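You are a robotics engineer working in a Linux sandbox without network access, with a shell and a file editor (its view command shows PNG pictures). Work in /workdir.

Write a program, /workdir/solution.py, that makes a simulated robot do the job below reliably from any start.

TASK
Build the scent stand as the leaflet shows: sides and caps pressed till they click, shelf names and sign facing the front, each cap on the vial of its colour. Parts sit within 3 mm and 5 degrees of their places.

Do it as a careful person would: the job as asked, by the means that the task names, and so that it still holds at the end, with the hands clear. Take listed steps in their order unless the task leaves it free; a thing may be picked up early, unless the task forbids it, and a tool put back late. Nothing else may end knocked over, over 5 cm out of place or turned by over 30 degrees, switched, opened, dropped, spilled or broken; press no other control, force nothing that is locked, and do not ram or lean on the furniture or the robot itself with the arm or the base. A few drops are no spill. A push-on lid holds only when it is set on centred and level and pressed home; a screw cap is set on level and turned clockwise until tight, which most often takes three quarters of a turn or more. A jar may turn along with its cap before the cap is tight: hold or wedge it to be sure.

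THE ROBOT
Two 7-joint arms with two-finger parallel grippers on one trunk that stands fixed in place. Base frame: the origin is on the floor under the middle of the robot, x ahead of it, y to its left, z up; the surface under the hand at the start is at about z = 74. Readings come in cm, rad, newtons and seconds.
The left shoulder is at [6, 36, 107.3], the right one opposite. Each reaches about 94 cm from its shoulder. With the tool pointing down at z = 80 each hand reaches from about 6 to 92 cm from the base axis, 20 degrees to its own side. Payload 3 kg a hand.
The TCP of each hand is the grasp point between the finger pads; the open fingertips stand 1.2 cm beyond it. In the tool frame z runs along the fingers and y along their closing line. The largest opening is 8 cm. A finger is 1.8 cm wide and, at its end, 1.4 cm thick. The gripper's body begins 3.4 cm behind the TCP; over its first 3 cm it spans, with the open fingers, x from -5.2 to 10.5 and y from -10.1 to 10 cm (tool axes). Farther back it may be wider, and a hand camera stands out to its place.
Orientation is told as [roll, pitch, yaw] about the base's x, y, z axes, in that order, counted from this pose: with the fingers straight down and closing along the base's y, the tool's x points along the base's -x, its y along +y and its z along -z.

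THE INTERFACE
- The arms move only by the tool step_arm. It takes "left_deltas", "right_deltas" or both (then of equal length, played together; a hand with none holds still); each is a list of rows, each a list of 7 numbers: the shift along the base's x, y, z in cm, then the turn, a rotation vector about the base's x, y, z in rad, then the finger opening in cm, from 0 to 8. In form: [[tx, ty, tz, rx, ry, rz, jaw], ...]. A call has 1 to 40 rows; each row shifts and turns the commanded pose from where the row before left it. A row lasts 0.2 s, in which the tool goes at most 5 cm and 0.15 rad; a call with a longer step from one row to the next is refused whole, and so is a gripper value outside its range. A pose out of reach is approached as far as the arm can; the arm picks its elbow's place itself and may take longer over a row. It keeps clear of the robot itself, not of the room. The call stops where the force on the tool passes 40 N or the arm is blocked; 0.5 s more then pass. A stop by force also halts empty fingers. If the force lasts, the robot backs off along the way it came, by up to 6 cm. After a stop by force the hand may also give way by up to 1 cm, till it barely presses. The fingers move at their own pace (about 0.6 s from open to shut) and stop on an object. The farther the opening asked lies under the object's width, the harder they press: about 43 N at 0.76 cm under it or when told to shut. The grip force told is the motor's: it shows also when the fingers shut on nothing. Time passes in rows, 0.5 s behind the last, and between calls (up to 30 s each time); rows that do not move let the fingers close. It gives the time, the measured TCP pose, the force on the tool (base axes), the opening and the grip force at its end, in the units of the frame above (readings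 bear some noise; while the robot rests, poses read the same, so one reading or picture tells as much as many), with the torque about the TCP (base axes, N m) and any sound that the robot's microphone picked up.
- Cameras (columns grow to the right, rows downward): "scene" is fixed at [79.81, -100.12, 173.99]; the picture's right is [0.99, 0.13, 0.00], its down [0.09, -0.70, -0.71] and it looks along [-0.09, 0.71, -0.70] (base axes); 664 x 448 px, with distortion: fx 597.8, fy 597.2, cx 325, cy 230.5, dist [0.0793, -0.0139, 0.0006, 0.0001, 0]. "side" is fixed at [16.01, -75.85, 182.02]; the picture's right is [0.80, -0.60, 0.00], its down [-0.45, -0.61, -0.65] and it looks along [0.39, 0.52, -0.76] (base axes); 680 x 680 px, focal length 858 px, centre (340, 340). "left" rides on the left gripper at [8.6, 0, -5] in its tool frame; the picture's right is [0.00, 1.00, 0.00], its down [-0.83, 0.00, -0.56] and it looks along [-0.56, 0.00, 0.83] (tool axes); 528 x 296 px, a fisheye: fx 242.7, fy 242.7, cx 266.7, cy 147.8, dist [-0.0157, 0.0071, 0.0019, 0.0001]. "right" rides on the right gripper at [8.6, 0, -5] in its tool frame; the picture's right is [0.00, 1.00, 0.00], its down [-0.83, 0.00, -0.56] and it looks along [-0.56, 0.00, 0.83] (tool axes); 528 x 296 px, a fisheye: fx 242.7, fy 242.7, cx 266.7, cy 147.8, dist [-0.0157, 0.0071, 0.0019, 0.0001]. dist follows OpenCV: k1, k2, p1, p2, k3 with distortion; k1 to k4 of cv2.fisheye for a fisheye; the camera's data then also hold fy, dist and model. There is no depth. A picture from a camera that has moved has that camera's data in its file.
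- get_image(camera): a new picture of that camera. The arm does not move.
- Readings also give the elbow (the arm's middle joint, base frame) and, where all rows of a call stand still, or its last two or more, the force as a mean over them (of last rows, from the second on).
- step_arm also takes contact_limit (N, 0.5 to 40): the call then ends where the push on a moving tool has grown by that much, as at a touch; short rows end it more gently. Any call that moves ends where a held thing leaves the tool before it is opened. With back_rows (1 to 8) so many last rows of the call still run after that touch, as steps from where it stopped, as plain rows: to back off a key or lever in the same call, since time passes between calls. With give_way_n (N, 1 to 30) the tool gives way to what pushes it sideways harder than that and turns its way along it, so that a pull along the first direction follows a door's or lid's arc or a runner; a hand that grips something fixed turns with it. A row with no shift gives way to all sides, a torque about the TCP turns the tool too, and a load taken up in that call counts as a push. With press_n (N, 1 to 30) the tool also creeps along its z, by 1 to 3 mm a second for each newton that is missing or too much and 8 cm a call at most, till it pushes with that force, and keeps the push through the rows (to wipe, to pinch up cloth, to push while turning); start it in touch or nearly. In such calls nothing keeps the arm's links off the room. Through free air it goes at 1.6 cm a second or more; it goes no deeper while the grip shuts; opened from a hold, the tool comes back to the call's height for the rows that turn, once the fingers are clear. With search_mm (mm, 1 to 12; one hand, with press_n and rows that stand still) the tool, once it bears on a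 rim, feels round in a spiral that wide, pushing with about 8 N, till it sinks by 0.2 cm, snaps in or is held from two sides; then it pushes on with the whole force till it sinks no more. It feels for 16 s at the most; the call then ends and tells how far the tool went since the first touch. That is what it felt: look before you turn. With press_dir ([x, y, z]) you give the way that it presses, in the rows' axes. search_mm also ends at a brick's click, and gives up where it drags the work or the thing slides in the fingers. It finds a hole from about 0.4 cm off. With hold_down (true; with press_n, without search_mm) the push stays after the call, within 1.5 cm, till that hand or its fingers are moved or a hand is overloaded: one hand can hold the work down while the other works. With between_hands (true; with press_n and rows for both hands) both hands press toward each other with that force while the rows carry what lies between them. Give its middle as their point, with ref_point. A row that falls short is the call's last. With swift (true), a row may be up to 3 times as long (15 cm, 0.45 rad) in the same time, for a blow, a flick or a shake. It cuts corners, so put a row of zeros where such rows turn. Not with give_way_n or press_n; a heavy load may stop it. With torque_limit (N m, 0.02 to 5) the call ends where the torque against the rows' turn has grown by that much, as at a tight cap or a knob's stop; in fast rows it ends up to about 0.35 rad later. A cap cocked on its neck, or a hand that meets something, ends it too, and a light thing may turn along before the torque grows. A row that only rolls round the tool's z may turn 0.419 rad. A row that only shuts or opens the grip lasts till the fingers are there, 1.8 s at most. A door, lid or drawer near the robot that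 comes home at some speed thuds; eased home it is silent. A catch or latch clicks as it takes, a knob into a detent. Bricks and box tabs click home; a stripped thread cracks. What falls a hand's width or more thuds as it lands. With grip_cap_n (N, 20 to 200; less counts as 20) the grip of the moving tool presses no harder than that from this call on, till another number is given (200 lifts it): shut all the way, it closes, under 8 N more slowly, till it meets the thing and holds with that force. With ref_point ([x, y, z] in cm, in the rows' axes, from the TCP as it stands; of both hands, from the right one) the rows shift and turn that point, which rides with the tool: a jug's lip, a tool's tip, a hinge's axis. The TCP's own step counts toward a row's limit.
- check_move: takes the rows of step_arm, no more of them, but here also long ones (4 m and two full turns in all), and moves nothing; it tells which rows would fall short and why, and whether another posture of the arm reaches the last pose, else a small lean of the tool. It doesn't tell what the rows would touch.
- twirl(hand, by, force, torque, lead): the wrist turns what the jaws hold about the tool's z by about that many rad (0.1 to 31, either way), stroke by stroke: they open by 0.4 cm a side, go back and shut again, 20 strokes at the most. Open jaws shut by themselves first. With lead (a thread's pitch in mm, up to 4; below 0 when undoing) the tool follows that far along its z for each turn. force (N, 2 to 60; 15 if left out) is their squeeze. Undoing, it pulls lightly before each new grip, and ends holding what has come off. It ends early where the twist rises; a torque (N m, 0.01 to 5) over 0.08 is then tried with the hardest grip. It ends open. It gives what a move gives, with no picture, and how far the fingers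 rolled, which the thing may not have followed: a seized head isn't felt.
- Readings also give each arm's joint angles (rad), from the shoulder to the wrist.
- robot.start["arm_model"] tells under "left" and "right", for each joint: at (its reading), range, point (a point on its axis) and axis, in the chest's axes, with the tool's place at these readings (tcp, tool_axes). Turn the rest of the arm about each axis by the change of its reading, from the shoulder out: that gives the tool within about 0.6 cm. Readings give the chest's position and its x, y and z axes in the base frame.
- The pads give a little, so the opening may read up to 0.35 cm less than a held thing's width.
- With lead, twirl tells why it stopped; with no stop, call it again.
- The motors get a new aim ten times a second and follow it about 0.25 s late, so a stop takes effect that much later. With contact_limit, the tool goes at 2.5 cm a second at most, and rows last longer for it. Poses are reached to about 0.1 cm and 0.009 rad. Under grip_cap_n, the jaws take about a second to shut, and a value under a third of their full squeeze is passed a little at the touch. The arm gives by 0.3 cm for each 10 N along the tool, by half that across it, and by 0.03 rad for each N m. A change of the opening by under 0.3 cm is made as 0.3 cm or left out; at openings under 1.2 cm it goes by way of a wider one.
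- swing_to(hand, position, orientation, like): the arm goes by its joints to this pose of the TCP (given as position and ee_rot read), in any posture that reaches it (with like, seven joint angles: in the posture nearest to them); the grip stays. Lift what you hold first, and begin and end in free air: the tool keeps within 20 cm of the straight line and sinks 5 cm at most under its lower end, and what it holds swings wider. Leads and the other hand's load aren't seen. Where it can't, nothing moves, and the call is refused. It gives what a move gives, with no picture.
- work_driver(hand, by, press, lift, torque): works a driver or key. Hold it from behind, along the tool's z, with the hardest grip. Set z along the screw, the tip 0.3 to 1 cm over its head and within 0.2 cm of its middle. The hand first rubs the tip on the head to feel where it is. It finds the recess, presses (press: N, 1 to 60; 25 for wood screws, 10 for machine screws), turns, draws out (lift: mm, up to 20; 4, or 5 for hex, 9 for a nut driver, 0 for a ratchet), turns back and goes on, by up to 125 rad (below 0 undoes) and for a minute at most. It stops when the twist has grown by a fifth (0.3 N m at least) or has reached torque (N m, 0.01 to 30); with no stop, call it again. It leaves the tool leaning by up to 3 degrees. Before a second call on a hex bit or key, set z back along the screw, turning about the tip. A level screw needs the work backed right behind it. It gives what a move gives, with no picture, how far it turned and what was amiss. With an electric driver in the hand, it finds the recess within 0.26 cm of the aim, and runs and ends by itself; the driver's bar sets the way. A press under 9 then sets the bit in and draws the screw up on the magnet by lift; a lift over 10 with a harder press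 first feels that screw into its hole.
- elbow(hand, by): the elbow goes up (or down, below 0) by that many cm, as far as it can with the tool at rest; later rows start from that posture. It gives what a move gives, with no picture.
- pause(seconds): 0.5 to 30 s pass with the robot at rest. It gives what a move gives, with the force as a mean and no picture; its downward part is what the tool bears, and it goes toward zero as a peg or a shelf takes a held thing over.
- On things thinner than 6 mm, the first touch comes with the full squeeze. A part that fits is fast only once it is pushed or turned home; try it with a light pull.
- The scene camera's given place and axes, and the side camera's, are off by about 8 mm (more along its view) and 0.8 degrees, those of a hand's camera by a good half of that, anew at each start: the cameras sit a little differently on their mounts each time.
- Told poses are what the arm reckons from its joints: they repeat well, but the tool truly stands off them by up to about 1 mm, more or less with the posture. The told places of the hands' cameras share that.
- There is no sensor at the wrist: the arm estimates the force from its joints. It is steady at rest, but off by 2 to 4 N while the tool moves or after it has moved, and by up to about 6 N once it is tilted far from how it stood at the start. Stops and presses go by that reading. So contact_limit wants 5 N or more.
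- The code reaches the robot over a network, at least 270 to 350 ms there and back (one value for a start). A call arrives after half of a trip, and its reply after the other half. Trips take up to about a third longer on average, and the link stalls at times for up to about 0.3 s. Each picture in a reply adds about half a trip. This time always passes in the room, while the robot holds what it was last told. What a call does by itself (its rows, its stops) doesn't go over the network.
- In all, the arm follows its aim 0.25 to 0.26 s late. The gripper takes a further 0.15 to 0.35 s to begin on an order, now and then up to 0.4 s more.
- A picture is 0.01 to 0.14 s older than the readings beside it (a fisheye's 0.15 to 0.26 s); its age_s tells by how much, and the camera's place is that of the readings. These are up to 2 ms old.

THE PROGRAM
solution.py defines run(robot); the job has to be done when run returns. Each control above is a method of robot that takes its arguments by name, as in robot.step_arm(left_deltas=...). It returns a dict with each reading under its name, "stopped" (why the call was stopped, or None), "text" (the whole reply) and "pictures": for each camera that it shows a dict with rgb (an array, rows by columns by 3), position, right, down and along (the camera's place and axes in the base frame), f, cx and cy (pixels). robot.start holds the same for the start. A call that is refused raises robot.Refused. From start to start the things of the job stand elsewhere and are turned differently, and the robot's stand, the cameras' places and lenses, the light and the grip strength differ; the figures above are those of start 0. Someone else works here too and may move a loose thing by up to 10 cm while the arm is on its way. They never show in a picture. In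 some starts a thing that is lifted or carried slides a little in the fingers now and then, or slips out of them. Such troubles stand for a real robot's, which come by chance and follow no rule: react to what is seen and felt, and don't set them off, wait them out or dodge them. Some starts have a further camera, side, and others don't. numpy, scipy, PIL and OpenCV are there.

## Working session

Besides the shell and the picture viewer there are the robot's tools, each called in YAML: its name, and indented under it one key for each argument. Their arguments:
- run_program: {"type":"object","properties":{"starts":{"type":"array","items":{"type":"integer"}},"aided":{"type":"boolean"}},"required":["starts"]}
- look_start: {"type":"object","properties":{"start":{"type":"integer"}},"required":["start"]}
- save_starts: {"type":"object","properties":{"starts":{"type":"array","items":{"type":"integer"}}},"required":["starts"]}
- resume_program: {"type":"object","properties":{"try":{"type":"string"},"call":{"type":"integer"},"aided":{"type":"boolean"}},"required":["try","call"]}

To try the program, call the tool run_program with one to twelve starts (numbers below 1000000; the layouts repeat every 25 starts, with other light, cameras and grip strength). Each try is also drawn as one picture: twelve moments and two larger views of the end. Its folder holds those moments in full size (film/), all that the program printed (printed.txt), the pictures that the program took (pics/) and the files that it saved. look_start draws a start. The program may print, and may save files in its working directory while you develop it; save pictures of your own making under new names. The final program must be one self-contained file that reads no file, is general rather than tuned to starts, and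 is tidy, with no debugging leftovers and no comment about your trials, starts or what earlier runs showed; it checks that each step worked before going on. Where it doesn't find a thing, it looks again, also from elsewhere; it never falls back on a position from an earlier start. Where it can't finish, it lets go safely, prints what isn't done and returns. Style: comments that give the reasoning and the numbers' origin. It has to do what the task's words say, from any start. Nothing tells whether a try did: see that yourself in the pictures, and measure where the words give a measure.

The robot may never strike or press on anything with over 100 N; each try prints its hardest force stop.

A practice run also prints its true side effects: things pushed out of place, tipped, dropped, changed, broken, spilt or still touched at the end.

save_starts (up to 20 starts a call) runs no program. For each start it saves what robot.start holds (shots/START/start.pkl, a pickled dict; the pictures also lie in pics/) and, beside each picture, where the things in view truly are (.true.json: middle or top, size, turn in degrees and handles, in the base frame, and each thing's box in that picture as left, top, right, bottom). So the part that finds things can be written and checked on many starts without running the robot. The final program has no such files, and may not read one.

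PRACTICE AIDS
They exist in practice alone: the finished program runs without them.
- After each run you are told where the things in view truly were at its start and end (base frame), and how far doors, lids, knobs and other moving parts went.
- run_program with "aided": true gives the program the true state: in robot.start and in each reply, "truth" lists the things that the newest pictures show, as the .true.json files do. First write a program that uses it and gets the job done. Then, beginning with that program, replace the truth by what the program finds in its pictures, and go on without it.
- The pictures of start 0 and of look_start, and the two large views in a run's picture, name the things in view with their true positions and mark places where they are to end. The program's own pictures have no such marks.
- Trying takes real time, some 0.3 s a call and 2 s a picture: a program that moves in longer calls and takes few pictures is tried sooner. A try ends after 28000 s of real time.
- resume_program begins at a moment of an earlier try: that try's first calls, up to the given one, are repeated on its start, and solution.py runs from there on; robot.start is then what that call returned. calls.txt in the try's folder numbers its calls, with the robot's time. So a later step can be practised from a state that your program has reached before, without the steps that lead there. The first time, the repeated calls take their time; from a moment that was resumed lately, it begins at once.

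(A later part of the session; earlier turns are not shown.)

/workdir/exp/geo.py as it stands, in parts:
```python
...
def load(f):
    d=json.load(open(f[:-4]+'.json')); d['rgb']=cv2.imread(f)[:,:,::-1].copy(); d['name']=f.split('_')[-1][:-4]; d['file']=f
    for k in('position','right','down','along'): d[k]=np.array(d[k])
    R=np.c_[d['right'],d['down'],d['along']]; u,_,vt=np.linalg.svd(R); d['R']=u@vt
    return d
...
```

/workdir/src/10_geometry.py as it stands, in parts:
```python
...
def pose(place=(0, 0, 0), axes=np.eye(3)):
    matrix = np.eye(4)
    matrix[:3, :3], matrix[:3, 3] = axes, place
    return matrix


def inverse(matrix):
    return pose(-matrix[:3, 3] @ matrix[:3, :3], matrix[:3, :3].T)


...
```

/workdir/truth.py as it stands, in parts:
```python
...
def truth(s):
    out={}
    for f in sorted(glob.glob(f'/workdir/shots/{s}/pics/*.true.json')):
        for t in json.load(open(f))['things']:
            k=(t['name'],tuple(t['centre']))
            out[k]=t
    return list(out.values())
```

```bash
cd /workdir; cat src/50_arm.py exp/survey.py; cat exp/dims.py
```

```text
# ---------------------------------------------------------------------------
# The arms
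# ---------------------------------------------------------------------------

class Trouble(Exception):
    """A step did not work; the message says how."""


class Link:
    """The robot, with its latest readings."""

    def __init__(self, robot):
        self.robot = robot
        self.readings = robot.start

    def call(self, control, **arguments):
        try:
            self.readings = getattr(self.robot, control)(**arguments)
        except self.robot.Refused as refusal:
            raise Trouble(f'the robot refused a move ({refusal})')
        return self.readings


Posture = namedtuple('Posture', 'spare roll bend wrist elbow')


class Arm:
    """One arm: what it can reach, and straight moves of its tool."""

    ROW_SHIFT, ROW_TURN = 4.5, 0.14  # per row; the robot allows 5 cm and 0.15 rad
    ROWS = 40                        # per call
    CAMERA = np.array([8.6, 0.0, -5.0])
    SIGHT = np.array([-0.56, 0.0, 0.83])

    def __init__(self, link, side):
        self.link, self.side = link, side
        self.sign = 1 if side == 'left' else -1
        self.aim, self.jaw = self.pose, 8.0
        self.mount = np.eye(4)  # where the camera truly sits, seen from its told place
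        start = link.robot.start
        model = start['arm_model'][side]
        points, axes = np.array(model['point']), np.array(model['axis'])
        self.shoulder = points[0] + start['chest position']
        self.upper = np.linalg.norm(points[3] - points[0])
        self.fore = np.linalg.norm(points[4] - points[3])
        # The forearm's roll axis passes the elbow at an angle.
        self.fore_skew = np.arccos(abs(unit(points[4] - points[3]) @ axes[4]))
        told = np.array(model['tool_axes'])
        hand = told @ (np.array(model['tcp']) - points[4])  # from the wrist to the TCP, in tool axes
        self.hand_length, self.hand_offset = hand[2], np.hypot(*hand[:2])
        # The roll is the angle, about the tool's z, from the wrist's offset to the tool's -x.
        roll = np.arctan2(hand[1], -hand[0])
        sense = np.sign(axes[6] @ told[2])
        self.roll_range = np.sort(roll + sense * (np.array(model['range'][6]) - model['at'][6]))
        self.roll_of = lambda joints: roll + sense * (joints[6] - model['at'][6])

    def reading(self, name):
        return self.link.readings[f'{self.side}_{name}']

    @property
    def pose(self):
        return pose(self.reading('position'), Rotation.from_euler('xyz', self.reading('ee_rot')).as_matrix() @ FINGERS_DOWN)

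    def posture(self, poses):
        """The elbow-up posture for each of an array of tool poses.

        It gives the reach to spare (cm), the tool's roll on the last joint (rad), the bend between
        forearm and tool (rad), and the places of wrist and elbow.
        """
        x, y, z, tcp = (poses[..., :3, k] for k in range(4))
        forearm = unit(tcp - self.shoulder) - 0.3 * UP
        for _ in range(6):
            offset = unit(forearm - z * (forearm * z).sum(axis=-1, keepdims=True))
            wrist = tcp - self.hand_length * z - self.hand_offset * offset
            span = np.linalg.norm(wrist - self.shoulder, axis=-1, keepdims=True)
            outward = (wrist - self.shoulder) / span
            upward = unit(UP - outward * outward[..., 2:])
            droop = np.arccos(np.clip((span ** 2 + self.fore ** 2 - self.upper ** 2) / (2 * span * self.fore), -1, 1))
            forearm = outward * np.cos(droop + self.fore_skew) - upward * np.sin(droop + self.fore_skew)
        elbow = wrist - self.fore * (outward * np.cos(droop) - upward * np.sin(droop))
        roll = np.arctan2((offset * y).sum(axis=-1), -(offset * x).sum(axis=-1))
        middle = self.roll_range.mean()
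        roll = middle + (roll - middle + np.pi) % (2 * np.pi) - np.pi
        bend = np.arccos(np.clip((forearm * z).sum(axis=-1), -1, 1))
        return Posture(self.upper + self.fore - span[..., 0], roll, bend, wrist, elbow)

    def ease(self, poses):
        """How well each tool pose is within the arm's range: below 0 it is not, from 1 on with ease."""
        posture = self.posture(poses)
        to_stop = np.minimum(posture.roll - self.roll_range[0], self.roll_range[1] - posture.roll)
        span = self.upper + self.fore - posture.spare
        return np.min([(posture.spare - 0.6) / 3,     # a stretched arm is neither accurate nor fast
                       (span - 27) / 8,               # nor can it fold up further
                       (to_stop - 0.1) / 0.3,
                       (posture.bend - 0.25) / 0.2,   # the wrist flips where it is straight
                       (2.6 - posture.bend) / 0.3], axis=0)

    def way(self, start, end):
        """Poses along the straight way between two, as a function of the fraction gone.

        The tool rolls the way round that keeps the last joint off its stops.
        """
        axis = np.cross(start[:3, 2], end[:3, 2])
        swing = unit(axis) * np.arctan2(np.linalg.norm(axis), start[:3, 2] @ end[:3, 2])
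        rest = (turn(swing) @ start[:3, :3]).T @ end[:3, :3]
        twist = np.arctan2(rest[1, 0], rest[0, 0])

        def at(fraction):
            axes = turn(swing * fraction) @ start[:3, :3] @ turn(UP * twist * fraction)
            return pose(start[:3, 3] + fraction * (end[:3, 3] - start[:3, 3]), axes)

        rolls = self.posture(np.array([at(fraction) for fraction in np.linspace(0, 1, 9)])).roll
        twist += rolls[-1] - np.unwrap(rolls)[-1]
        return at, np.hypot(np.linalg.norm(swing), twist)

    def rows_to(self, waypoints, pace):
        """Rows that take the commanded pose through the waypoints, easing in and out."""
        legs, start = [], self.aim
        for end in waypoints:
            at, angle = self.way(start, end)
            length = np.linalg.norm(end[:3, 3] - start[:3, 3])
            legs.append((at, max(length / (pace * self.ROW_SHIFT), angle / self.ROW_TURN, 1e-6)))
            start = end
        poses = [self.aim]
        for at, length in legs:
            count = int(np.ceil(length)) + (length > 2)
            weights = np.ones(count)
            if length > 2:
                weights[[0, -1]] = 0.5
            poses += [at(fraction) for fraction in np.cumsum(weights) / weights.sum()]
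        return [[*(end[:3, 3] - start[:3, 3]), *turn_between(start, end), self.jaw]
                for start, end in zip(poses, poses[1:])], poses[1:]

    def step(self, rows, **options):
        rows = [[float(value) for value in row] for row in rows]
        return self.link.call('step_arm', **{self.side + '_deltas': rows}, **options)

    def go(self, *waypoints, pace=1.0, **options):
        """Move through the waypoints; return why the robot stopped short, or None."""
        rows, poses = self.rows_to(waypoints, pace)
        for first in range(0, len(rows), self.ROWS):
            stopped = self.step(rows[first:first + self.ROWS], **options)['stopped']
            if stopped:
                self.aim = self.pose
                return stopped
            self.aim = poses[min(first + self.ROWS, len(rows)) - 1]
        return None

    def looking(self, eye, heading, lean):
        """The tool pose that puts the hand camera at `eye`."""
        axes = tool_axes(heading, lean)
        return pose(eye - axes @ self.CAMERA, axes)


def run(robot):
    import pickle
    link=Link(robot); arms={s:Arm(link,s) for s in('left','right')}; out=[]
    def park(a): return pose((28,58*a.sign,112),tool_axes(0))
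    def shot(a):
        p=robot.get_image(camera=a.side)['pictures'][a.side]; out.append((a.side,p,a.pose,a.reading('opening')))
    for a in arms.values(): print(a.side,a.upper,a.fore,a.fore_skew,a.hand_length,a.hand_offset,a.roll_range)
    a=arms['left']; print(a.go(shifted(a.aim,UP*(110-a.aim[2,3])),park(a)))
    for side in('right','left'):
        a=arms[side]; s=a.sign; a.go(shifted(a.aim,UP*(110-a.aim[2,3]))) if side=='right' else None
        for eye,h,l in [((32,22,116),0,-28),((52,22,118),0,-20),((40,2,104),10,8),((64,-6,106),75,-8),((62,42,108),-70,-2),((80,12,112),-165,-12)]:
            T=a.looking(np.array(eye)*[1,s,1],h*s,l); st=a.go(T); po=a.posture(T)
            print(side,eye,st,np.round(a.pose[:3,3]-T[:3,3],2),turn_between(T,a.pose).round(3),'ease %.2f roll %.2f %.2f bend %.2f %.2f'%(a.ease(T),po.roll,a.roll_of(a.reading('joint angles')),po.bend,a.reading('joint angles')[5]),po.elbow.round(0),a.reading('elbow'))
            shot(a)
        a.go(park(a))
    robot.get_image(camera='scene')
    pickle.dump(out,open('views.pkl','wb'))
import sys; sys.path.insert(0,'/workdir')
from exp.geo import *
from scipy.spatial import cKDTree
D=dict(bw=11,bd=9.5,sx=8.5,sw=.7,sy0=-4.1,sy1=4.1,tb=-5.95,ta=-8.4,tw=2.1, hw=11,hd=2.4,hx=8.5,hr=.45,px=4,pr=1.6,
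 t=.6,y0=-8.7,y1=-3.5,y2=1.7,y3=6.9,y4=8.7,z1=1.7,z2=4.7,z3=7.7,z4=13.4,g1=-6.1,g2=-.9,g3=4.3,g4=7.8,gr=.35,gh=1.2,
 cr=1.35,ch=1.8,vr=1.5,vl0=.3,vl1=4.3,nr=.9,wr=.8,vh=5.9,nw=11,nd=.9,nh=4.2,z0=0,rw=4.6,rd=6,rh=1.6,pd=1.0,pf=1.6)
class S:
    def __init__(s,eye): s.P=[];s.T=[];s.I=[];s.B=[];s.eye=eye
    def seg(s,a,b,n):
        a,b=np.array(a,float),np.array(b,float); L=np.linalg.norm(b-a); m=min(.3,L*.3)/L
        s.add(a+np.linspace(m,1-m,n)[:,None]*(b-a),np.tile((b-a)/L,(n,1)))
    def add(s,P,T): s.P.append(P);s.T.append(T);s.I.append(np.full(len(P),len(s.I)))
    def loop(s,pts,ns):
        for i in range(len(pts)): s.seg(pts[i],pts[(i+1)%len(pts)],ns[i%len(ns)])
    def rect(s,x0,x1,y0,y1,z,ns): s.loop([(x0,y0,z),(x1,y0,z),(x1,y1,z),(x0,y1,z)],ns)
    def circ(s,x,y,z,r,n=20):
        a=np.arange(n)*2*np.pi/n; s.add(np.c_[x+r*np.cos(a),y+r*np.sin(a),np.full(n,z)],np.c_[-np.sin(a),np.cos(a),0*a])
    def tube(s,x,y,r,z0,z1,n):
        d=s.eye[:2]-[x,y]; a0=np.arctan2(d[1],d[0]); da=np.arccos(min(1,r/np.linalg.norm(d)))
        for a in(a0+da,a0-da): s.seg((x+r*np.cos(a),y+r*np.sin(a),z0),(x+r*np.cos(a),y+r*np.sin(a),z1),n)
    def box(s,*b): s.B.append(b)
def shape(kind,d,eye):
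    s=S(eye); g=type('o',(),d)
    if kind=='board':
        s.rect(-g.bw,g.bw,-g.bd,g.bd,1.8,[25]); s.rect(-g.bw,g.bw,-g.bd,g.bd,0,[10]); s.box(-g.bw,g.bw,-g.bd,g.bd,0,1.8)
        for k in(-1,1): s.rect(k*g.sx-g.sw,k*g.sx+g.sw,g.sy0,g.sy1,1.8,[3,14])
        s.loop([(-g.tw,g.tb,1.8),(g.tw,g.tb,1.8),(0,g.ta,1.8)],[8])
    if kind=='shelf':
        s.rect(-g.hw,g.hw,-g.hd,g.hd,1.8,[25,7]); s.rect(-g.hw,g.hw,-g.hd,g.hd,0,[10,3]); s.box(-g.hw,g.hw,-g.hd,g.hd,0,1.8)
        for k in(-1,1): s.circ(k*g.hx,0,1.8,g.hr,12); s.circ(k*g.px,0,1.8,g.pr)
    if kind=='rack':
        s.rect(-g.rw,g.rw,-g.rd,g.rd,g.rh,[15]); s.rect(-g.rw,g.rw,-g.rd,g.rd,0,[10]); s.box(-g.rw,g.rw,-g.rd,g.rd,0,g.rh)
    if kind=='sign':
        s.rect(-g.nw,g.nw,-g.nd,g.nd,g.nh,[25,4]); s.rect(-g.nw,g.nw,-g.nd,g.nd,0,[10,3]); s.box(-g.nw,g.nw,-g.nd,g.nd,0,g.nh)
    if kind=='side':
        ys=[g.y0,g.y1,g.y2,g.y3,g.y4]; zs=[g.z1,g.z2,g.z3,g.z4]; pr=[(ys[0],g.z0)]
        for i in range(4):
            pr+=[(ys[i],zs[i]),(ys[i+1],zs[i])]; s.box(-g.t,g.t,ys[i],g.y4,g.z0,zs[i])
            y=[g.g1,g.g2,g.g3,g.g4][i]; s.circ(0,y,zs[i]+g.gh,g.gr,10); s.tube(0,y,g.gr,zs[i],zs[i]+g.gh,3); s.box(-g.gr*.7,g.gr*.7,y-g.gr*.7,y+g.gr*.7,zs[i],zs[i]+g.gh)
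        pr+=[(ys[4],g.z0)]
        for k in(-1,1): s.loop([(k*g.t,y,z) for y,z in pr],[3,10,6,10,6,10,12,3,20,20])
        for y,z in pr: s.seg((-g.t,y,z),(g.t,y,z),3)
    if kind=='cap':
        s.circ(0,0,g.ch,g.cr); s.tube(0,0,g.cr,0,g.ch,4); s.box(-.95,.95,-.95,.95,0,g.ch)
    if kind=='vial':
        s.circ(0,0,g.vh,g.wr); s.tube(0,0,g.vr,g.vl0,g.vl1,8); s.tube(0,0,g.nr,4.8,5.8,3); s.circ(0,0,g.vl1,g.vr); s.box(-1.05,1.05,-1.05,1.05,0,4.5); s.box(-.6,.6,-.6,.6,0,g.vh)
    return np.vstack(s.P),np.vstack(s.T),np.hstack(s.I),s.B
def Rz(a): return Rot.from_euler('z',a).as_matrix()
def match(v,corr,objs,d,rad):
    c,_=cam(v,corr); out=[]; allb=[]; sh=[]
    for kind,p,z in objs:
        R=Rz(p[2]); o=np.array([p[0],p[1],z]); P,T,I,B=shape(kind,d,(c-o)@R); sh.append((P@R.T+o,T@R.T,I)); allb+=[(R,o,b) for b in B]
    P=np.vstack([s[0] for s in sh]); T=np.vstack([s[1] for s in sh]); I=np.hstack([s[2]+1000*i for i,s in enumerate(sh)]); J=np.hstack([np.arange(len(s[0])) for s in sh])
    ok=np.ones(len(P),bool)
    for R,o,b in allb:
        e=(c-o)@R; dd=(P-c)@R+1e-12; lo=np.array(b[0::2])+.03; hi=np.array(b[1::2])-.03
        t1=(lo-e)/dd; t2=(hi-e)/dd; ok&=~(np.minimum(t1,t2).max(1)<np.minimum(np.maximum(t1,t2).min(1),1))
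    uv=proj(v,corr,P); t=proj(v,corr,P+.01*T)-uv; t/=np.linalg.norm(t,axis=1)[:,None]+1e-12; n=np.c_[-t[:,1],t[:,0]]
    ok&=(uv[:,1]>6)&(uv[:,1]<288)&(np.hypot(uv[:,0]-264,uv[:,1]-148)<245)&~((uv[:,1]>200)&(np.abs(uv[:,0]-267)>75))&(np.linalg.norm(P-c,axis=1)<38)
    idx=np.where(ok)[0]
    if not len(idx): return None
    keep=np.ones(len(idx),bool)
    for a,b in cKDTree(uv[idx]).query_pairs(7):
        i,j=idx[a],idx[b]
        if I[i]!=I[j] and abs(n[i]@n[j])>.8 and abs((uv[i]-uv[j])@n[i])<3: keep[a]=keep[b]=False
    idx=idx[keep]
    s=np.arange(-rad-1,rad+1.01,.5); im=v.setdefault('f32',cv2.GaussianBlur(v['rgb'].astype(np.float32),(0,0),.5))
    if LIN: im=v.setdefault('lin',(im/255)**1.3*255)
    pr=0
    for k in(-1,0,1):
        q=(uv[idx,None]+n[idx,None]*s[None,:,None]+k*t[idx,None]).astype(np.float32); pr=pr+cv2.remap(im,q[...,0],q[...,1],cv2.INTER_CUBIC)/3
    g=np.linalg.norm(pr[:,4:]-pr[:,:-4],axis=2)/2; s=s[2:-2]
    k=np.argmax((g*np.exp(-.5*(s/(rad*.7))**2))[:,1:-1],1)+1; r=np.arange(len(k))
    for _ in range(2): k=np.clip(k+(g[r,np.minimum(k+1,len(s)-1)]>g[r,k])-(g[r,k-1]>g[r,k]).astype(int),1,len(s)-2)
    a,b,cc=g[r,k-1],g[r,k],g[r,k+1]; good=(b>=a)&(b>=cc)&(b>(4 if not LIN else 2)); off=s[k]+.25*(a-cc)/(a-2*b+cc-1e-6)
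    idx=idx[good]; return I[idx]//1000,J[idx],n[idx],uv[idx]+n[idx]*off[good,None],np.minimum(1,b[good]/(15 if not LIN else 8)),I[idx]
LIN=len(sys.argv)>1
V=[load(f) for f in sorted(glob.glob('runs/003_start0/pics/*_[lr]*.png')) if '055' not in f]
r=np.radians
objs=[('board',[69,-7.9,r(-90)],74),('shelf',[72.7,15.9,r(-6)],74),('shelf',[84.4,-8.1,r(-81)],74),('shelf',[72.7,7.6,r(-1)],74),('sign',[77.7,-23.2,r(175)],74),
('side',[64.4,29.9,r(-90)],75.8),('side',[64.4,23.9,r(-90)],75.8),('rack',[64.4,26.9,r(-90)],74),('cap',[49.9,-28.2,0],74),('cap',[68.6,-42.3,0],74),('cap',[67.7,-29.6,0],74)]+[('vial',[x,y,0],74) for x,y in[(84.2,-35.1),(73.8,-29.5),(73.8,-41.8),(82.8,-45.2),(75.3,-35.4),(85.4,-29.1)]]
true=np.array([o[1] for o in objs]); keys=list(D); d0=np.array([D[k] for k in keys],float)
x=np.r_[np.zeros(18),true.ravel(),d0]; no=len(objs)
def unpack(x): return {'left':x[:6],'right':x[6:12],'left_i':x[12:15],'right_i':x[15:18]},[(o[0],x[18+3*i:21+3*i],o[2]) for i,o in enumerate(objs)],dict(zip(keys,x[18+3*no:]))
x0=x.copy()
for it,rad in enumerate([9,7,5,4,4,4,3,3,2.5,2.5]):
    corr,ob,d=unpack(x); M=[match(v,corr,ob,d,rad) for v in V]
    sig=np.r_[[.5]*3,[.01]*3,[.5]*3,[.01]*3,[1e-3,1e-3,1e-5]*2,np.tile([.05,.05,.01],no) if it<3 else np.tile([1,1,.02],no),np.full(len(keys),.001 if it<4 else .3)]
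    def res(x,raw=False):
        corr,ob,d=unpack(x); out=[]; cache={}
        for v,m in zip(V,M):
            c,_=cam(v,corr); P=np.zeros((len(m[0]),3))
            for i in np.unique(m[0]):
                kind,p,z=ob[i]; R=Rz(p[2]); o=np.array([p[0],p[1],z]); k=m[0]==i
                if kind in('board','shelf','sign'):
                    if kind not in cache: cache[kind]=shape(kind,d,c)[0]
                    Q=cache[kind]
                else: Q=shape(kind,d,(c-o)@R)[0]
                P[k]=Q[m[1][k]]@R.T+o
            out.append(((proj(v,corr,P)-m[3])*m[2]).sum(1))
        return out if raw else np.hstack(out)
    w0=np.hstack([m[4] for m in M]); r0=res(x); act=[j for j in range(len(x)) if sig[j]>.002]
    Jm=np.zeros((len(r0),len(x)))
    for j in act: e=np.zeros(len(x)); e[j]=1e-4; Jm[:,j]=(res(x+e)-r0)/1e-4
    dx=np.zeros(len(x))
    for k in range(10):
        rr=r0+Jm@dx; w=w0/(1+(rr/(rad/5))**2)**1.5
        dx=-np.linalg.solve(Jm.T@(Jm*w[:,None])+np.diag(1/sig**2),Jm.T@(w*r0)+(x-x0)/sig**2)
    x=x+dx; print(it,len(r0),np.median(np.abs(rr)).round(3),x[:12].round(3))
corr,ob,d=unpack(x); print({k:round(float(v),3) for k,v in d.items()}); print((x[18:18+3*no].reshape(-1,3)-true).round(2).tolist())
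print([round(float(np.median(np.abs(a))),2) for a in res(x,True)])
import pickle; pickle.dump((corr,ob,d),open('exp/fit0.pkl','wb'))
```

```bash
cd /workdir; cat exp/geo.py truth.py mont.py up.py; ls runs/005_start0 runs/005_start0/pics; cat runs/005_start0/pics/003_right.json 2>/dev/null | head -50; python -c "
import pickle
s=pickle.load(open('shots/0/start.pkl','rb'))
print(s.keys()); print({k:{a:(b if a!='rgb' else b.shape) for a,b in v.items()} for k,v in s['pictures'].items()})"
```

```text
"""scratch: parametric edge fit to measure the parts"""
import numpy as np, cv2, json, glob
from scipy.spatial.transform import Rotation as Rot
from scipy.optimize import least_squares
from scipy.ndimage import map_coordinates
def load(f):
    d=json.load(open(f[:-4]+'.json')); d['rgb']=cv2.imread(f)[:,:,::-1].copy(); d['name']=f.split('_')[-1][:-4]; d['file']=f
    for k in('position','right','down','along'): d[k]=np.array(d[k])
    R=np.c_[d['right'],d['down'],d['along']]; u,_,vt=np.linalg.svd(R); d['R']=u@vt
    return d
def cam(v,corr):
    c=corr.get(v['name'],np.zeros(6))
    return v['position']+v['R']@c[:3], v['R']@Rot.from_rotvec(c[3:6]).as_matrix()
def proj(v,corr,P):
    c,R=cam(v,corr); q=(np.atleast_2d(P)-c)@R
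    r=np.hypot(q[:,0],q[:,1])+1e-12; th=np.arctan2(r,q[:,2]); k=v['dist']
    td=th*(1+th**2*(k[0]+th**2*(k[1]+th**2*(k[2]+th**2*k[3]))))
    e=corr.get(v['name']+'_i',np.zeros(3))
    return np.c_[v['f']*(1+e[2])*td*q[:,0]/r+v['cx']+e[0], v['fy']*(1+e[2])*td*q[:,1]/r+v['cy']+e[1]]
def ray(v,corr,uv):
    uv=np.atleast_2d(uv).astype(float); x=(uv[:,0]-v['cx'])/v['f']; y=(uv[:,1]-v['cy'])/v['fy']; td=np.hypot(x,y)+1e-12; th=td.copy(); k=v['dist']
    for _ in range(8): th=td/(1+th**2*(k[0]+th**2*(k[1]+th**2*(k[2]+th**2*k[3]))))
    c,R=cam(v,corr)
    return c,np.c_[np.sin(th)*x/td,np.sin(th)*y/td,np.cos(th)]@R.T
def rect(v,corr,o,ex,ey,w,h,res):
    xs=np.arange(-w/2,w/2,res); ys=np.arange(-h/2,h/2,res); X,Y=np.meshgrid(xs,ys)
    P=np.array(o)+X.reshape(-1,1)*np.array(ex)+Y.reshape(-1,1)*np.array(ey)
    uv=proj(v,corr,P).reshape(*X.shape,2).astype(np.float32)
    im=cv2.remap(v['rgb'],uv[...,0],uv[...,1],cv2.INTER_CUBIC)
    return im
def grid(im,w,h,res,step=1):
    im=im.copy()
    for x in np.arange(-int(w/2),int(w/2)+.1,step):
        u=int(round((x+w/2)/res)); cv2.line(im,(u,0),(u,12),(0,255,255),1); cv2.putText(im,'%g'%x,(u+2,24),0,.4,(0,255,255))
        for y in np.arange(-int(h/2),int(h/2)+.1,step): cv2.circle(im,(u,int(round((y+h/2)/res))),1,(0,255,255),-1)
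    for y in np.arange(-int(h/2),int(h/2)+.1,step): cv2.putText(im,'%g'%y,(2,int((y+h/2)/res)),0,.4,(0,255,255))
    return im
def save(f,im): cv2.imwrite(f,np.ascontiguousarray(im[:,:,::-1]))
import json,glob,pickle
def truth(s):
    out={}
    for f in sorted(glob.glob(f'/workdir/shots/{s}/pics/*.true.json')):
        for t in json.load(open(f))['things']:
            k=(t['name'],tuple(t['centre']))
            out[k]=t
    return list(out.values())
import sys
from PIL import Image, ImageDraw
# mont.py out cols scale files...
out=sys.argv[1]; cols=int(sys.argv[2]); s=float(sys.argv[3]); fs=sys.argv[4:]
ims=[Image.open(f).convert('RGB') for f in fs]
ims=[i.resize((int(i.width*s),int(i.height*s)),Image.BICUBIC) for i in ims]
w=max(i.width for i in ims); h=max(i.height for i in ims)
rows=(len(ims)+cols-1)//cols
M=Image.new('RGB',(w*cols,h*rows))
for k,i in enumerate(ims):
    ImageDraw.Draw(i).text((3,3),'/'.join(fs[k].split('/')[-3:]),fill=(255,255,0))
    M.paste(i,(k%cols*w,k//cols*h))
M.save(out)
import sys
from PIL import Image
# up.py in out scale [l t r b]
im=Image.open(sys.argv[1]).convert('RGB'); s=float(sys.argv[3])
if len(sys.argv)>4: im=im.crop(tuple(map(int,sys.argv[4:8])))
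im.resize((int(im.width*s),int(im.height*s)),Image.BICUBIC).save(sys.argv[2])
runs/005_start0:
calls.txt
film
film.png
pics
printed.txt
solution.py
views.pkl

runs/005_start0/pics:
000_left.json
000_left.png
000_right.json
000_right.png
000_scene.json
000_scene.png
000_side.json
000_side.png
005_right.json
005_right.png
007_right.json
007_right.png
010_right.json
010_right.png
012_right.json
012_right.png
015_right.json
015_right.png
017_right.json
017_right.png
021_left.json
021_left.png
024_left.json
024_left.png
026_left.json
026_left.png
029_left.json
029_left.png
032_left.json
032_left.png
034_left.json
034_left.png
037_scene.json
037_scene.png
dict_keys(['stopped', 'text', 't', 'left_position', 'left_ee_rot', 'left_contact_force', 'left_wrist_torque', 'left_opening', 'left_grasp_force', 'left_joint angles', 'left_elbow', 'right_position', 'right_ee_rot', 'right_contact_force', 'right_wrist_torque', 'right_opening', 'right_grasp_force', 'right_joint angles', 'right_elbow', 'chest position', 'chest axes', 'pictures', 'arm_model'])
{'scene': {'position': array([  79.81, -100.12,  173.99]), 'right': array([0.992 , 0.1263, 0.    ]), 'down': array([ 0.0888, -0.6972, -0.7114]), 'along': array([-0.0899,  0.7057, -0.7028]), 'f': 597.8, 'cx': 325.0, 'cy': 230.5, 'fy': 597.2, 'dist': array([ 0.0793, -0.0139,  0.0006,  0.0001,  0.    ]), 'model': 'radial', 'age_s': 0.022, 'rgb': (448, 664, 3)}, 'right': {'position': array([ 45.22, -27.6 , 105.27]), 'right': array([-0.0013,  1.    , -0.0013]), 'down': array([0.8264, 0.0018, 0.563 ]), 'along': array([ 5.630e-01, -4.000e-04, -8.264e-01]), 'f': 242.7, 'cx': 266.7, 'cy': 147.8, 'fy': 242.7, 'dist': array([-0.0157,  0.0071,  0.0019,  0.0001]), 'model': 'fisheye', 'age_s': 0.217, 'rgb': (296, 528, 3)}, 'left': {'position': array([ 49.97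,  20.16, 107.84]), 'right': array([-0.0015,  1.    , -0.0025]), 'down': array([0.8257, 0.0028, 0.5641]), 'along': array([ 0.5641, -0.0012, -0.8257]), 'f': 242.7, 'cx': 266.7, 'cy': 147.8, 'fy': 242.7, 'dist': array([-0.0157,  0.0071,  0.0019,  0.0001]), 'model': 'fisheye', 'age_s': 0.154, 'rgb': (296, 528, 3)}, 'side': {'position': array([ 16.01, -75.85, 182.02]), 'right': array([ 0.802 , -0.5973,  0.    ]), 'down': array([-0.4539, -0.6094, -0.6501]), 'along': array([ 0.3883,  0.5214, -0.7599]), 'f': 857.7, 'cx': 340.0, 'cy': 340.0, 'age_s': 0.027, 'rgb': (680, 680, 3)}}
```

View /workdir/start0/pics/000_side.png

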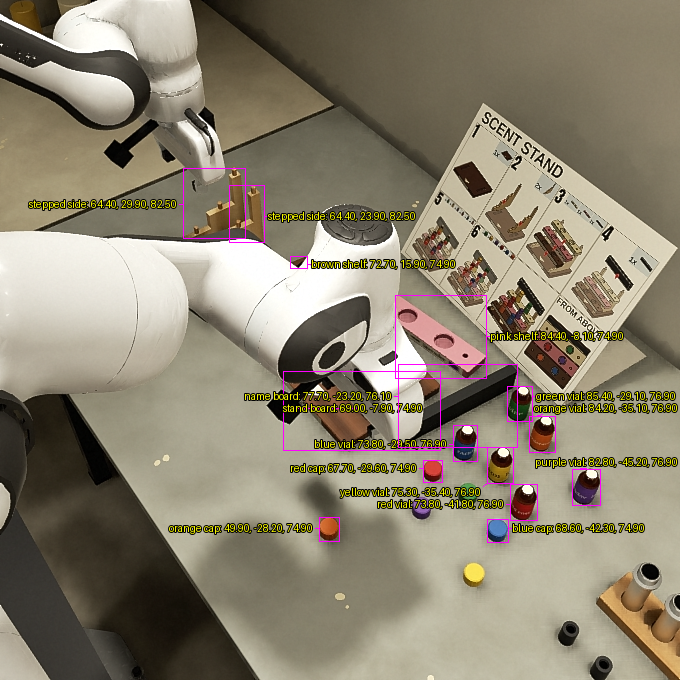

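```bash
cd /workdir; python mont.py v/m.png 3 1.0 runs/005_start0/pics/0[0-3][0-9]_[rl]*.png; python - <<E
from PIL import Image
print(Image.open('/workdir/v/m.png').size)
E
```

```text
(1584, 1480)
```

View /workdir/v/m.png

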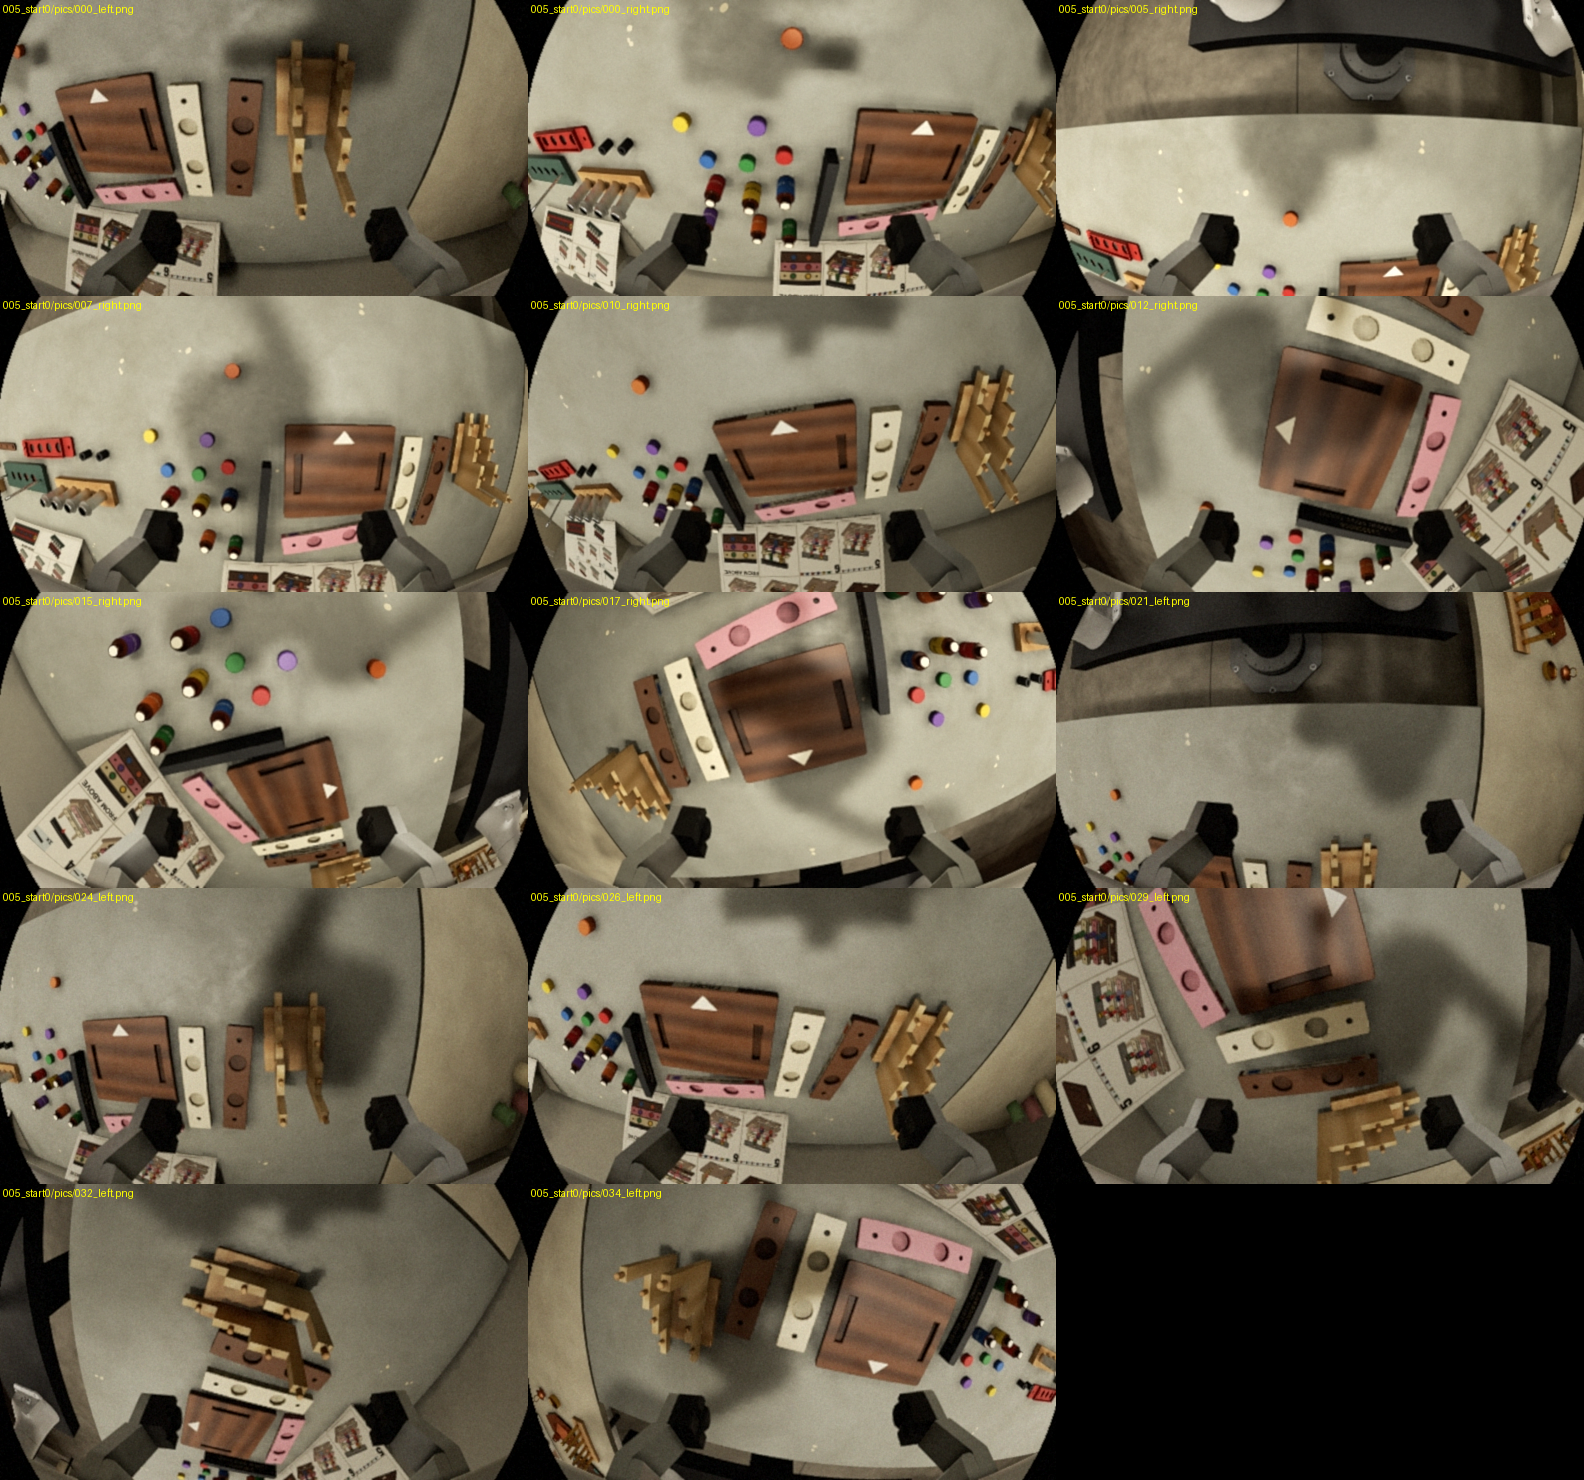

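```bash
cd /workdir; cat > exp/lib.py <<'E'
"""scratch: loads the src files as one namespace"""
import glob, pickle, sys, time
sys.path.insert(0,'/workdir')
for _f in sorted(glob.glob('/workdir/src/*.py')): exec(compile(open(_f).read(),_f,'exec'))
class FakeRobot:
    class Refused(Exception): pass
    def __init__(s,n): s.start=pickle.load(open(f'/workdir/shots/{n%25}/start.pkl','rb'))
def save(f,im): cv2.imwrite(f,np.ascontiguousarray(np.clip(im,0,255).astype(np.uint8)[:,:,::-1]))
E
python - <<'E'
from exp.lib import *
from truth import truth
for s in (0,3):
  for side,p,T,o in pickle.load(open(f'runs/005_start{s}/views.pkl','rb')):
    C=pose(p['position'],np.c_[p['right'],p['down'],p['along']]); M=inverse(T)@C
    print(side,M[:3,3].round(2),M[:3,2].round(4),M[:3,0].round(4),p['f'],p['cx'],p['cy'],o)
for t in truth(0): print(t)
E
```

```text
right [ 8.61  0.07 -5.14] [-0.561  -0.0009  0.8278] [-7.e-04  1.e+00  7.e-04] 242.7 266.7 147.8 8.01
right [ 8.68  0.06 -5.07] [-5.643e-01 -3.000e-04  8.256e-01] [9.e-04 1.e+00 1.e-03] 242.7 266.7 147.8 8.01
right [ 8.6   0.09 -5.08] [-0.5615  0.0014  0.8274] [ 1.3e-03  1.0e+00 -7.0e-04] 242.7 266.7 147.8 8.01
right [ 8.71  0.09 -5.1 ] [-0.5637  0.0033  0.826 ] [ 0.0023  1.     -0.0023] 242.7 266.7 147.8 8.01
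right [ 8.57  0.01 -5.07] [-0.5612 -0.0023  0.8276] [-0.002   1.      0.0013] 242.7 266.7 147.8 8.01
right [ 8.6  -0.05 -5.14] [-0.5611  0.0009  0.8277] [-0.0012  0.9999 -0.002 ] 242.7 266.7 147.8 8.01
left [ 8.61 -0.03 -5.06] [-0.5637 -0.0032  0.826 ] [3.0e-04 1.0e+00 4.2e-03] 242.7 266.7 147.8 8.01
left [ 8.7  -0.02 -5.14] [-0.5628 -0.0014  0.8266] [-5.0e-04  1.0e+00  1.3e-03] 242.7 266.7 147.8 8.01
left [ 8.7   0.02 -5.16] [-0.5622 -0.0016  0.827 ] [-4.0e-04  1.0e+00  1.6e-03] 242.7 266.7 147.8 8.01
left [ 8.65  0.08 -5.15] [-0.5613 -0.0029  0.8276] [-0.0021  1.      0.002 ] 242.7 266.7 147.8 8.01
left [ 8.6  -0.03 -5.17] [-5.630e-01  6.000e-04  8.265e-01] [ 0.e+00  1.e+00 -7.e-04] 242.7 266.7 147.8 8.01
left [ 8.56 -0.01 -5.18] [-0.5611  0.0044  0.8278] [ 0.0036  1.     -0.0029] 242.7 266.7 147.8 8.01
right [ 8.51 -0.06 -5.14] [-0.5612  0.002   0.8277] [-5.0e-04  1.0e+00 -2.7e-03] 242.7 266.7 147.8 8.0
right [ 8.62 -0.03 -5.07] [-5.637e-01  1.000e-04  8.261e-01] [-7.e-04  1.e+00 -6.e-04] 242.7 266.7 147.8 8.0
right [ 8.54  0.01 -5.07] [-0.5609  0.0012  0.8278] [-2.0e-04  1.0e+00 -1.6e-03] 242.7 266.7 147.8 8.0
right [ 8.57  0.03 -5.09] [-0.5631  0.0024  0.8263] [ 0.0021  1.     -0.0016] 242.7 266.7 147.8 8.0
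right [ 8.62 -0.06 -5.06] [-0.5627 -0.0015  0.8267] [-3.e-03  1.e+00 -2.e-04] 242.7 266.7 147.8 8.0
right [ 8.74 -0.01 -5.  ] [-0.5629 -0.0027  0.8264] [-3.400e-03  9.999e-01  8.000e-04] 242.7 266.7 147.8 8.0
left [ 8.7   0.03 -5.17] [-0.5624  0.001   0.8269] [ 0.      1.     -0.0012] 242.7 266.7 147.8 8.0
left [ 8.68  0.02 -5.15] [-5.628e-01  3.000e-04  8.267e-01] [-3.e-04  1.e+00 -6.e-04] 242.7 266.7 147.8 8.0
left [ 8.62  0.05 -5.16] [-0.5631  0.0016  0.8265] [-3.000e-04  9.999e-01 -1.900e-03] 242.7 266.7 147.8 8.0
left [ 8.59  0.01 -5.17] [-0.5627  0.0022  0.8266] [ 0.0025  1.     -0.001 ] 242.7 266.7 147.8 8.0
left [ 8.65  0.01 -5.19] [-5.621e-01  6.000e-04  8.270e-01] [-2.0000e-04  1.0001e+00 -7.0000e-04] 242.7 266.7 147.8 8.0
left [ 8.65 -0.05 -5.15] [-5.624e-01  2.000e-04  8.270e-01] [ 1.e-04  1.e+00 -2.e-04] 242.7 266.7 147.8 8.0
{'name': 'stand board', 'centre': [69.0, -7.9, 74.9], 'size': [22.0, 19.0, 1.8], 'yaw': -90.0, 'tilt': 0, 'foot_top_z': [74.0, 75.8], 'box': [283, 371, 440, 450]}
{'name': 'brown shelf', 'centre': [72.7, 15.9, 74.9], 'size': [22.0, 4.8, 1.8], 'yaw': -6.0, 'tilt': 0, 'foot_top_z': [74.0, 75.8], 'box': [290, 256, 307, 268]}
{'name': 'orange vial', 'centre': [84.2, -35.1, 76.9], 'size': [3.0, 3.0, 5.9], 'yaw': 39.0, 'tilt': 0, 'foot_top_z': [74.0, 79.9], 'box': [529, 416, 555, 452]}
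{'name': 'blue vial', 'centre': [73.8, -29.5, 76.9], 'size': [3.0, 3.0, 5.9], 'yaw': -98.0, 'tilt': 0, 'foot_top_z': [74.0, 79.9], 'box': [453, 425, 477, 461]}
{'name': 'pink shelf', 'centre': [84.4, -8.1, 74.9], 'size': [22.0, 4.8, 1.8], 'yaw': -81.0, 'tilt': 0, 'foot_top_z': [74.0, 75.8], 'box': [395, 295, 486, 378]}
{'name': 'red vial', 'centre': [73.8, -41.8, 76.9], 'size': [3.0, 3.0, 5.9], 'yaw': 14.0, 'tilt': 0, 'foot_top_z': [74.0, 79.9], 'box': [510, 484, 537, 520]}
{'name': 'purple vial', 'centre': [82.8, -45.2, 76.9], 'size': [3.0, 3.0, 5.9], 'yaw': -31.0, 'tilt': 0, 'foot_top_z': [74.0, 79.9], 'box': [572, 469, 600, 505]}
{'name': 'cream shelf', 'centre': [72.7, 7.6, 74.9], 'size': [22.0, 4.8, 1.8], 'yaw': -1.0, 'tilt': 0, 'foot_top_z': [74.0, 75.8]}
{'name': 'yellow vial', 'centre': [75.3, -35.4, 76.9], 'size': [3.0, 3.0, 5.9], 'yaw': -23.0, 'tilt': 0, 'foot_top_z': [74.0, 79.9], 'box': [487, 447, 513, 483]}
{'name': 'green vial', 'centre': [85.4, -29.1, 76.9], 'size': [3.0, 3.0, 5.9], 'yaw': 17.0, 'tilt': 0, 'foot_top_z': [74.0, 79.9], 'box': [507, 386, 532, 421]}
{'name': 'name board', 'centre': [77.7, -23.2, 76.1], 'size': [22.0, 1.8, 4.2], 'yaw': 175.0, 'tilt': 0, 'foot_top_z': [74.0, 78.2], 'box': [398, 364, 517, 447]}
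{'name': 'stepped side', 'centre': [64.4, 29.9, 82.5], 'size': [1.2, 17.4, 15.8], 'yaw': -90.0, 'tilt': 0, 'foot_top_z': [74.6, 90.4], 'box': [183, 168, 245, 238]}
{'name': 'stepped side', 'centre': [64.4, 23.9, 82.5], 'size': [1.2, 17.4, 15.8], 'yaw': -90.0, 'tilt': 0, 'foot_top_z': [74.6, 90.4], 'box': [229, 185, 264, 242]}
{'name': 'orange cap', 'centre': [49.9, -28.2, 74.9], 'size': [2.7, 2.7, 1.8], 'yaw': -100.0, 'tilt': 0, 'foot_top_z': [74.0, 75.8], 'box': [319, 517, 339, 541]}
{'name': 'blue cap', 'centre': [68.6, -42.3, 74.9], 'size': [2.7, 2.7, 1.8], 'yaw': -96.0, 'tilt': 0, 'foot_top_z': [74.0, 75.8], 'box': [487, 519, 508, 542]}
{'name': 'red cap', 'centre': [67.7, -29.6, 74.9], 'size': [2.7, 2.7, 1.8], 'yaw': 60.0, 'tilt': 0, 'foot_top_z': [74.0, 75.8], 'box': [423, 460, 442, 482]}
```

```bash
cd /workdir; python mont.py v/m.png 3 1.0 runs/005_start{1,2,3,4,5,6,7,8,9,10,11}/pics/007_right.png; ls runs/005_start*/pics/*_right.png | head -0
```

```text
Traceback (most recent call last):
  File "/workdir/mont.py", line 5, in <module>
    ims=[Image.open(f).convert('RGB') for f in fs]
         ~~~~~~~~~~^^^
FileNotFoundError: [Errno 2] No such file or directory: 'runs/005_start5/pics/007_right.png'
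```

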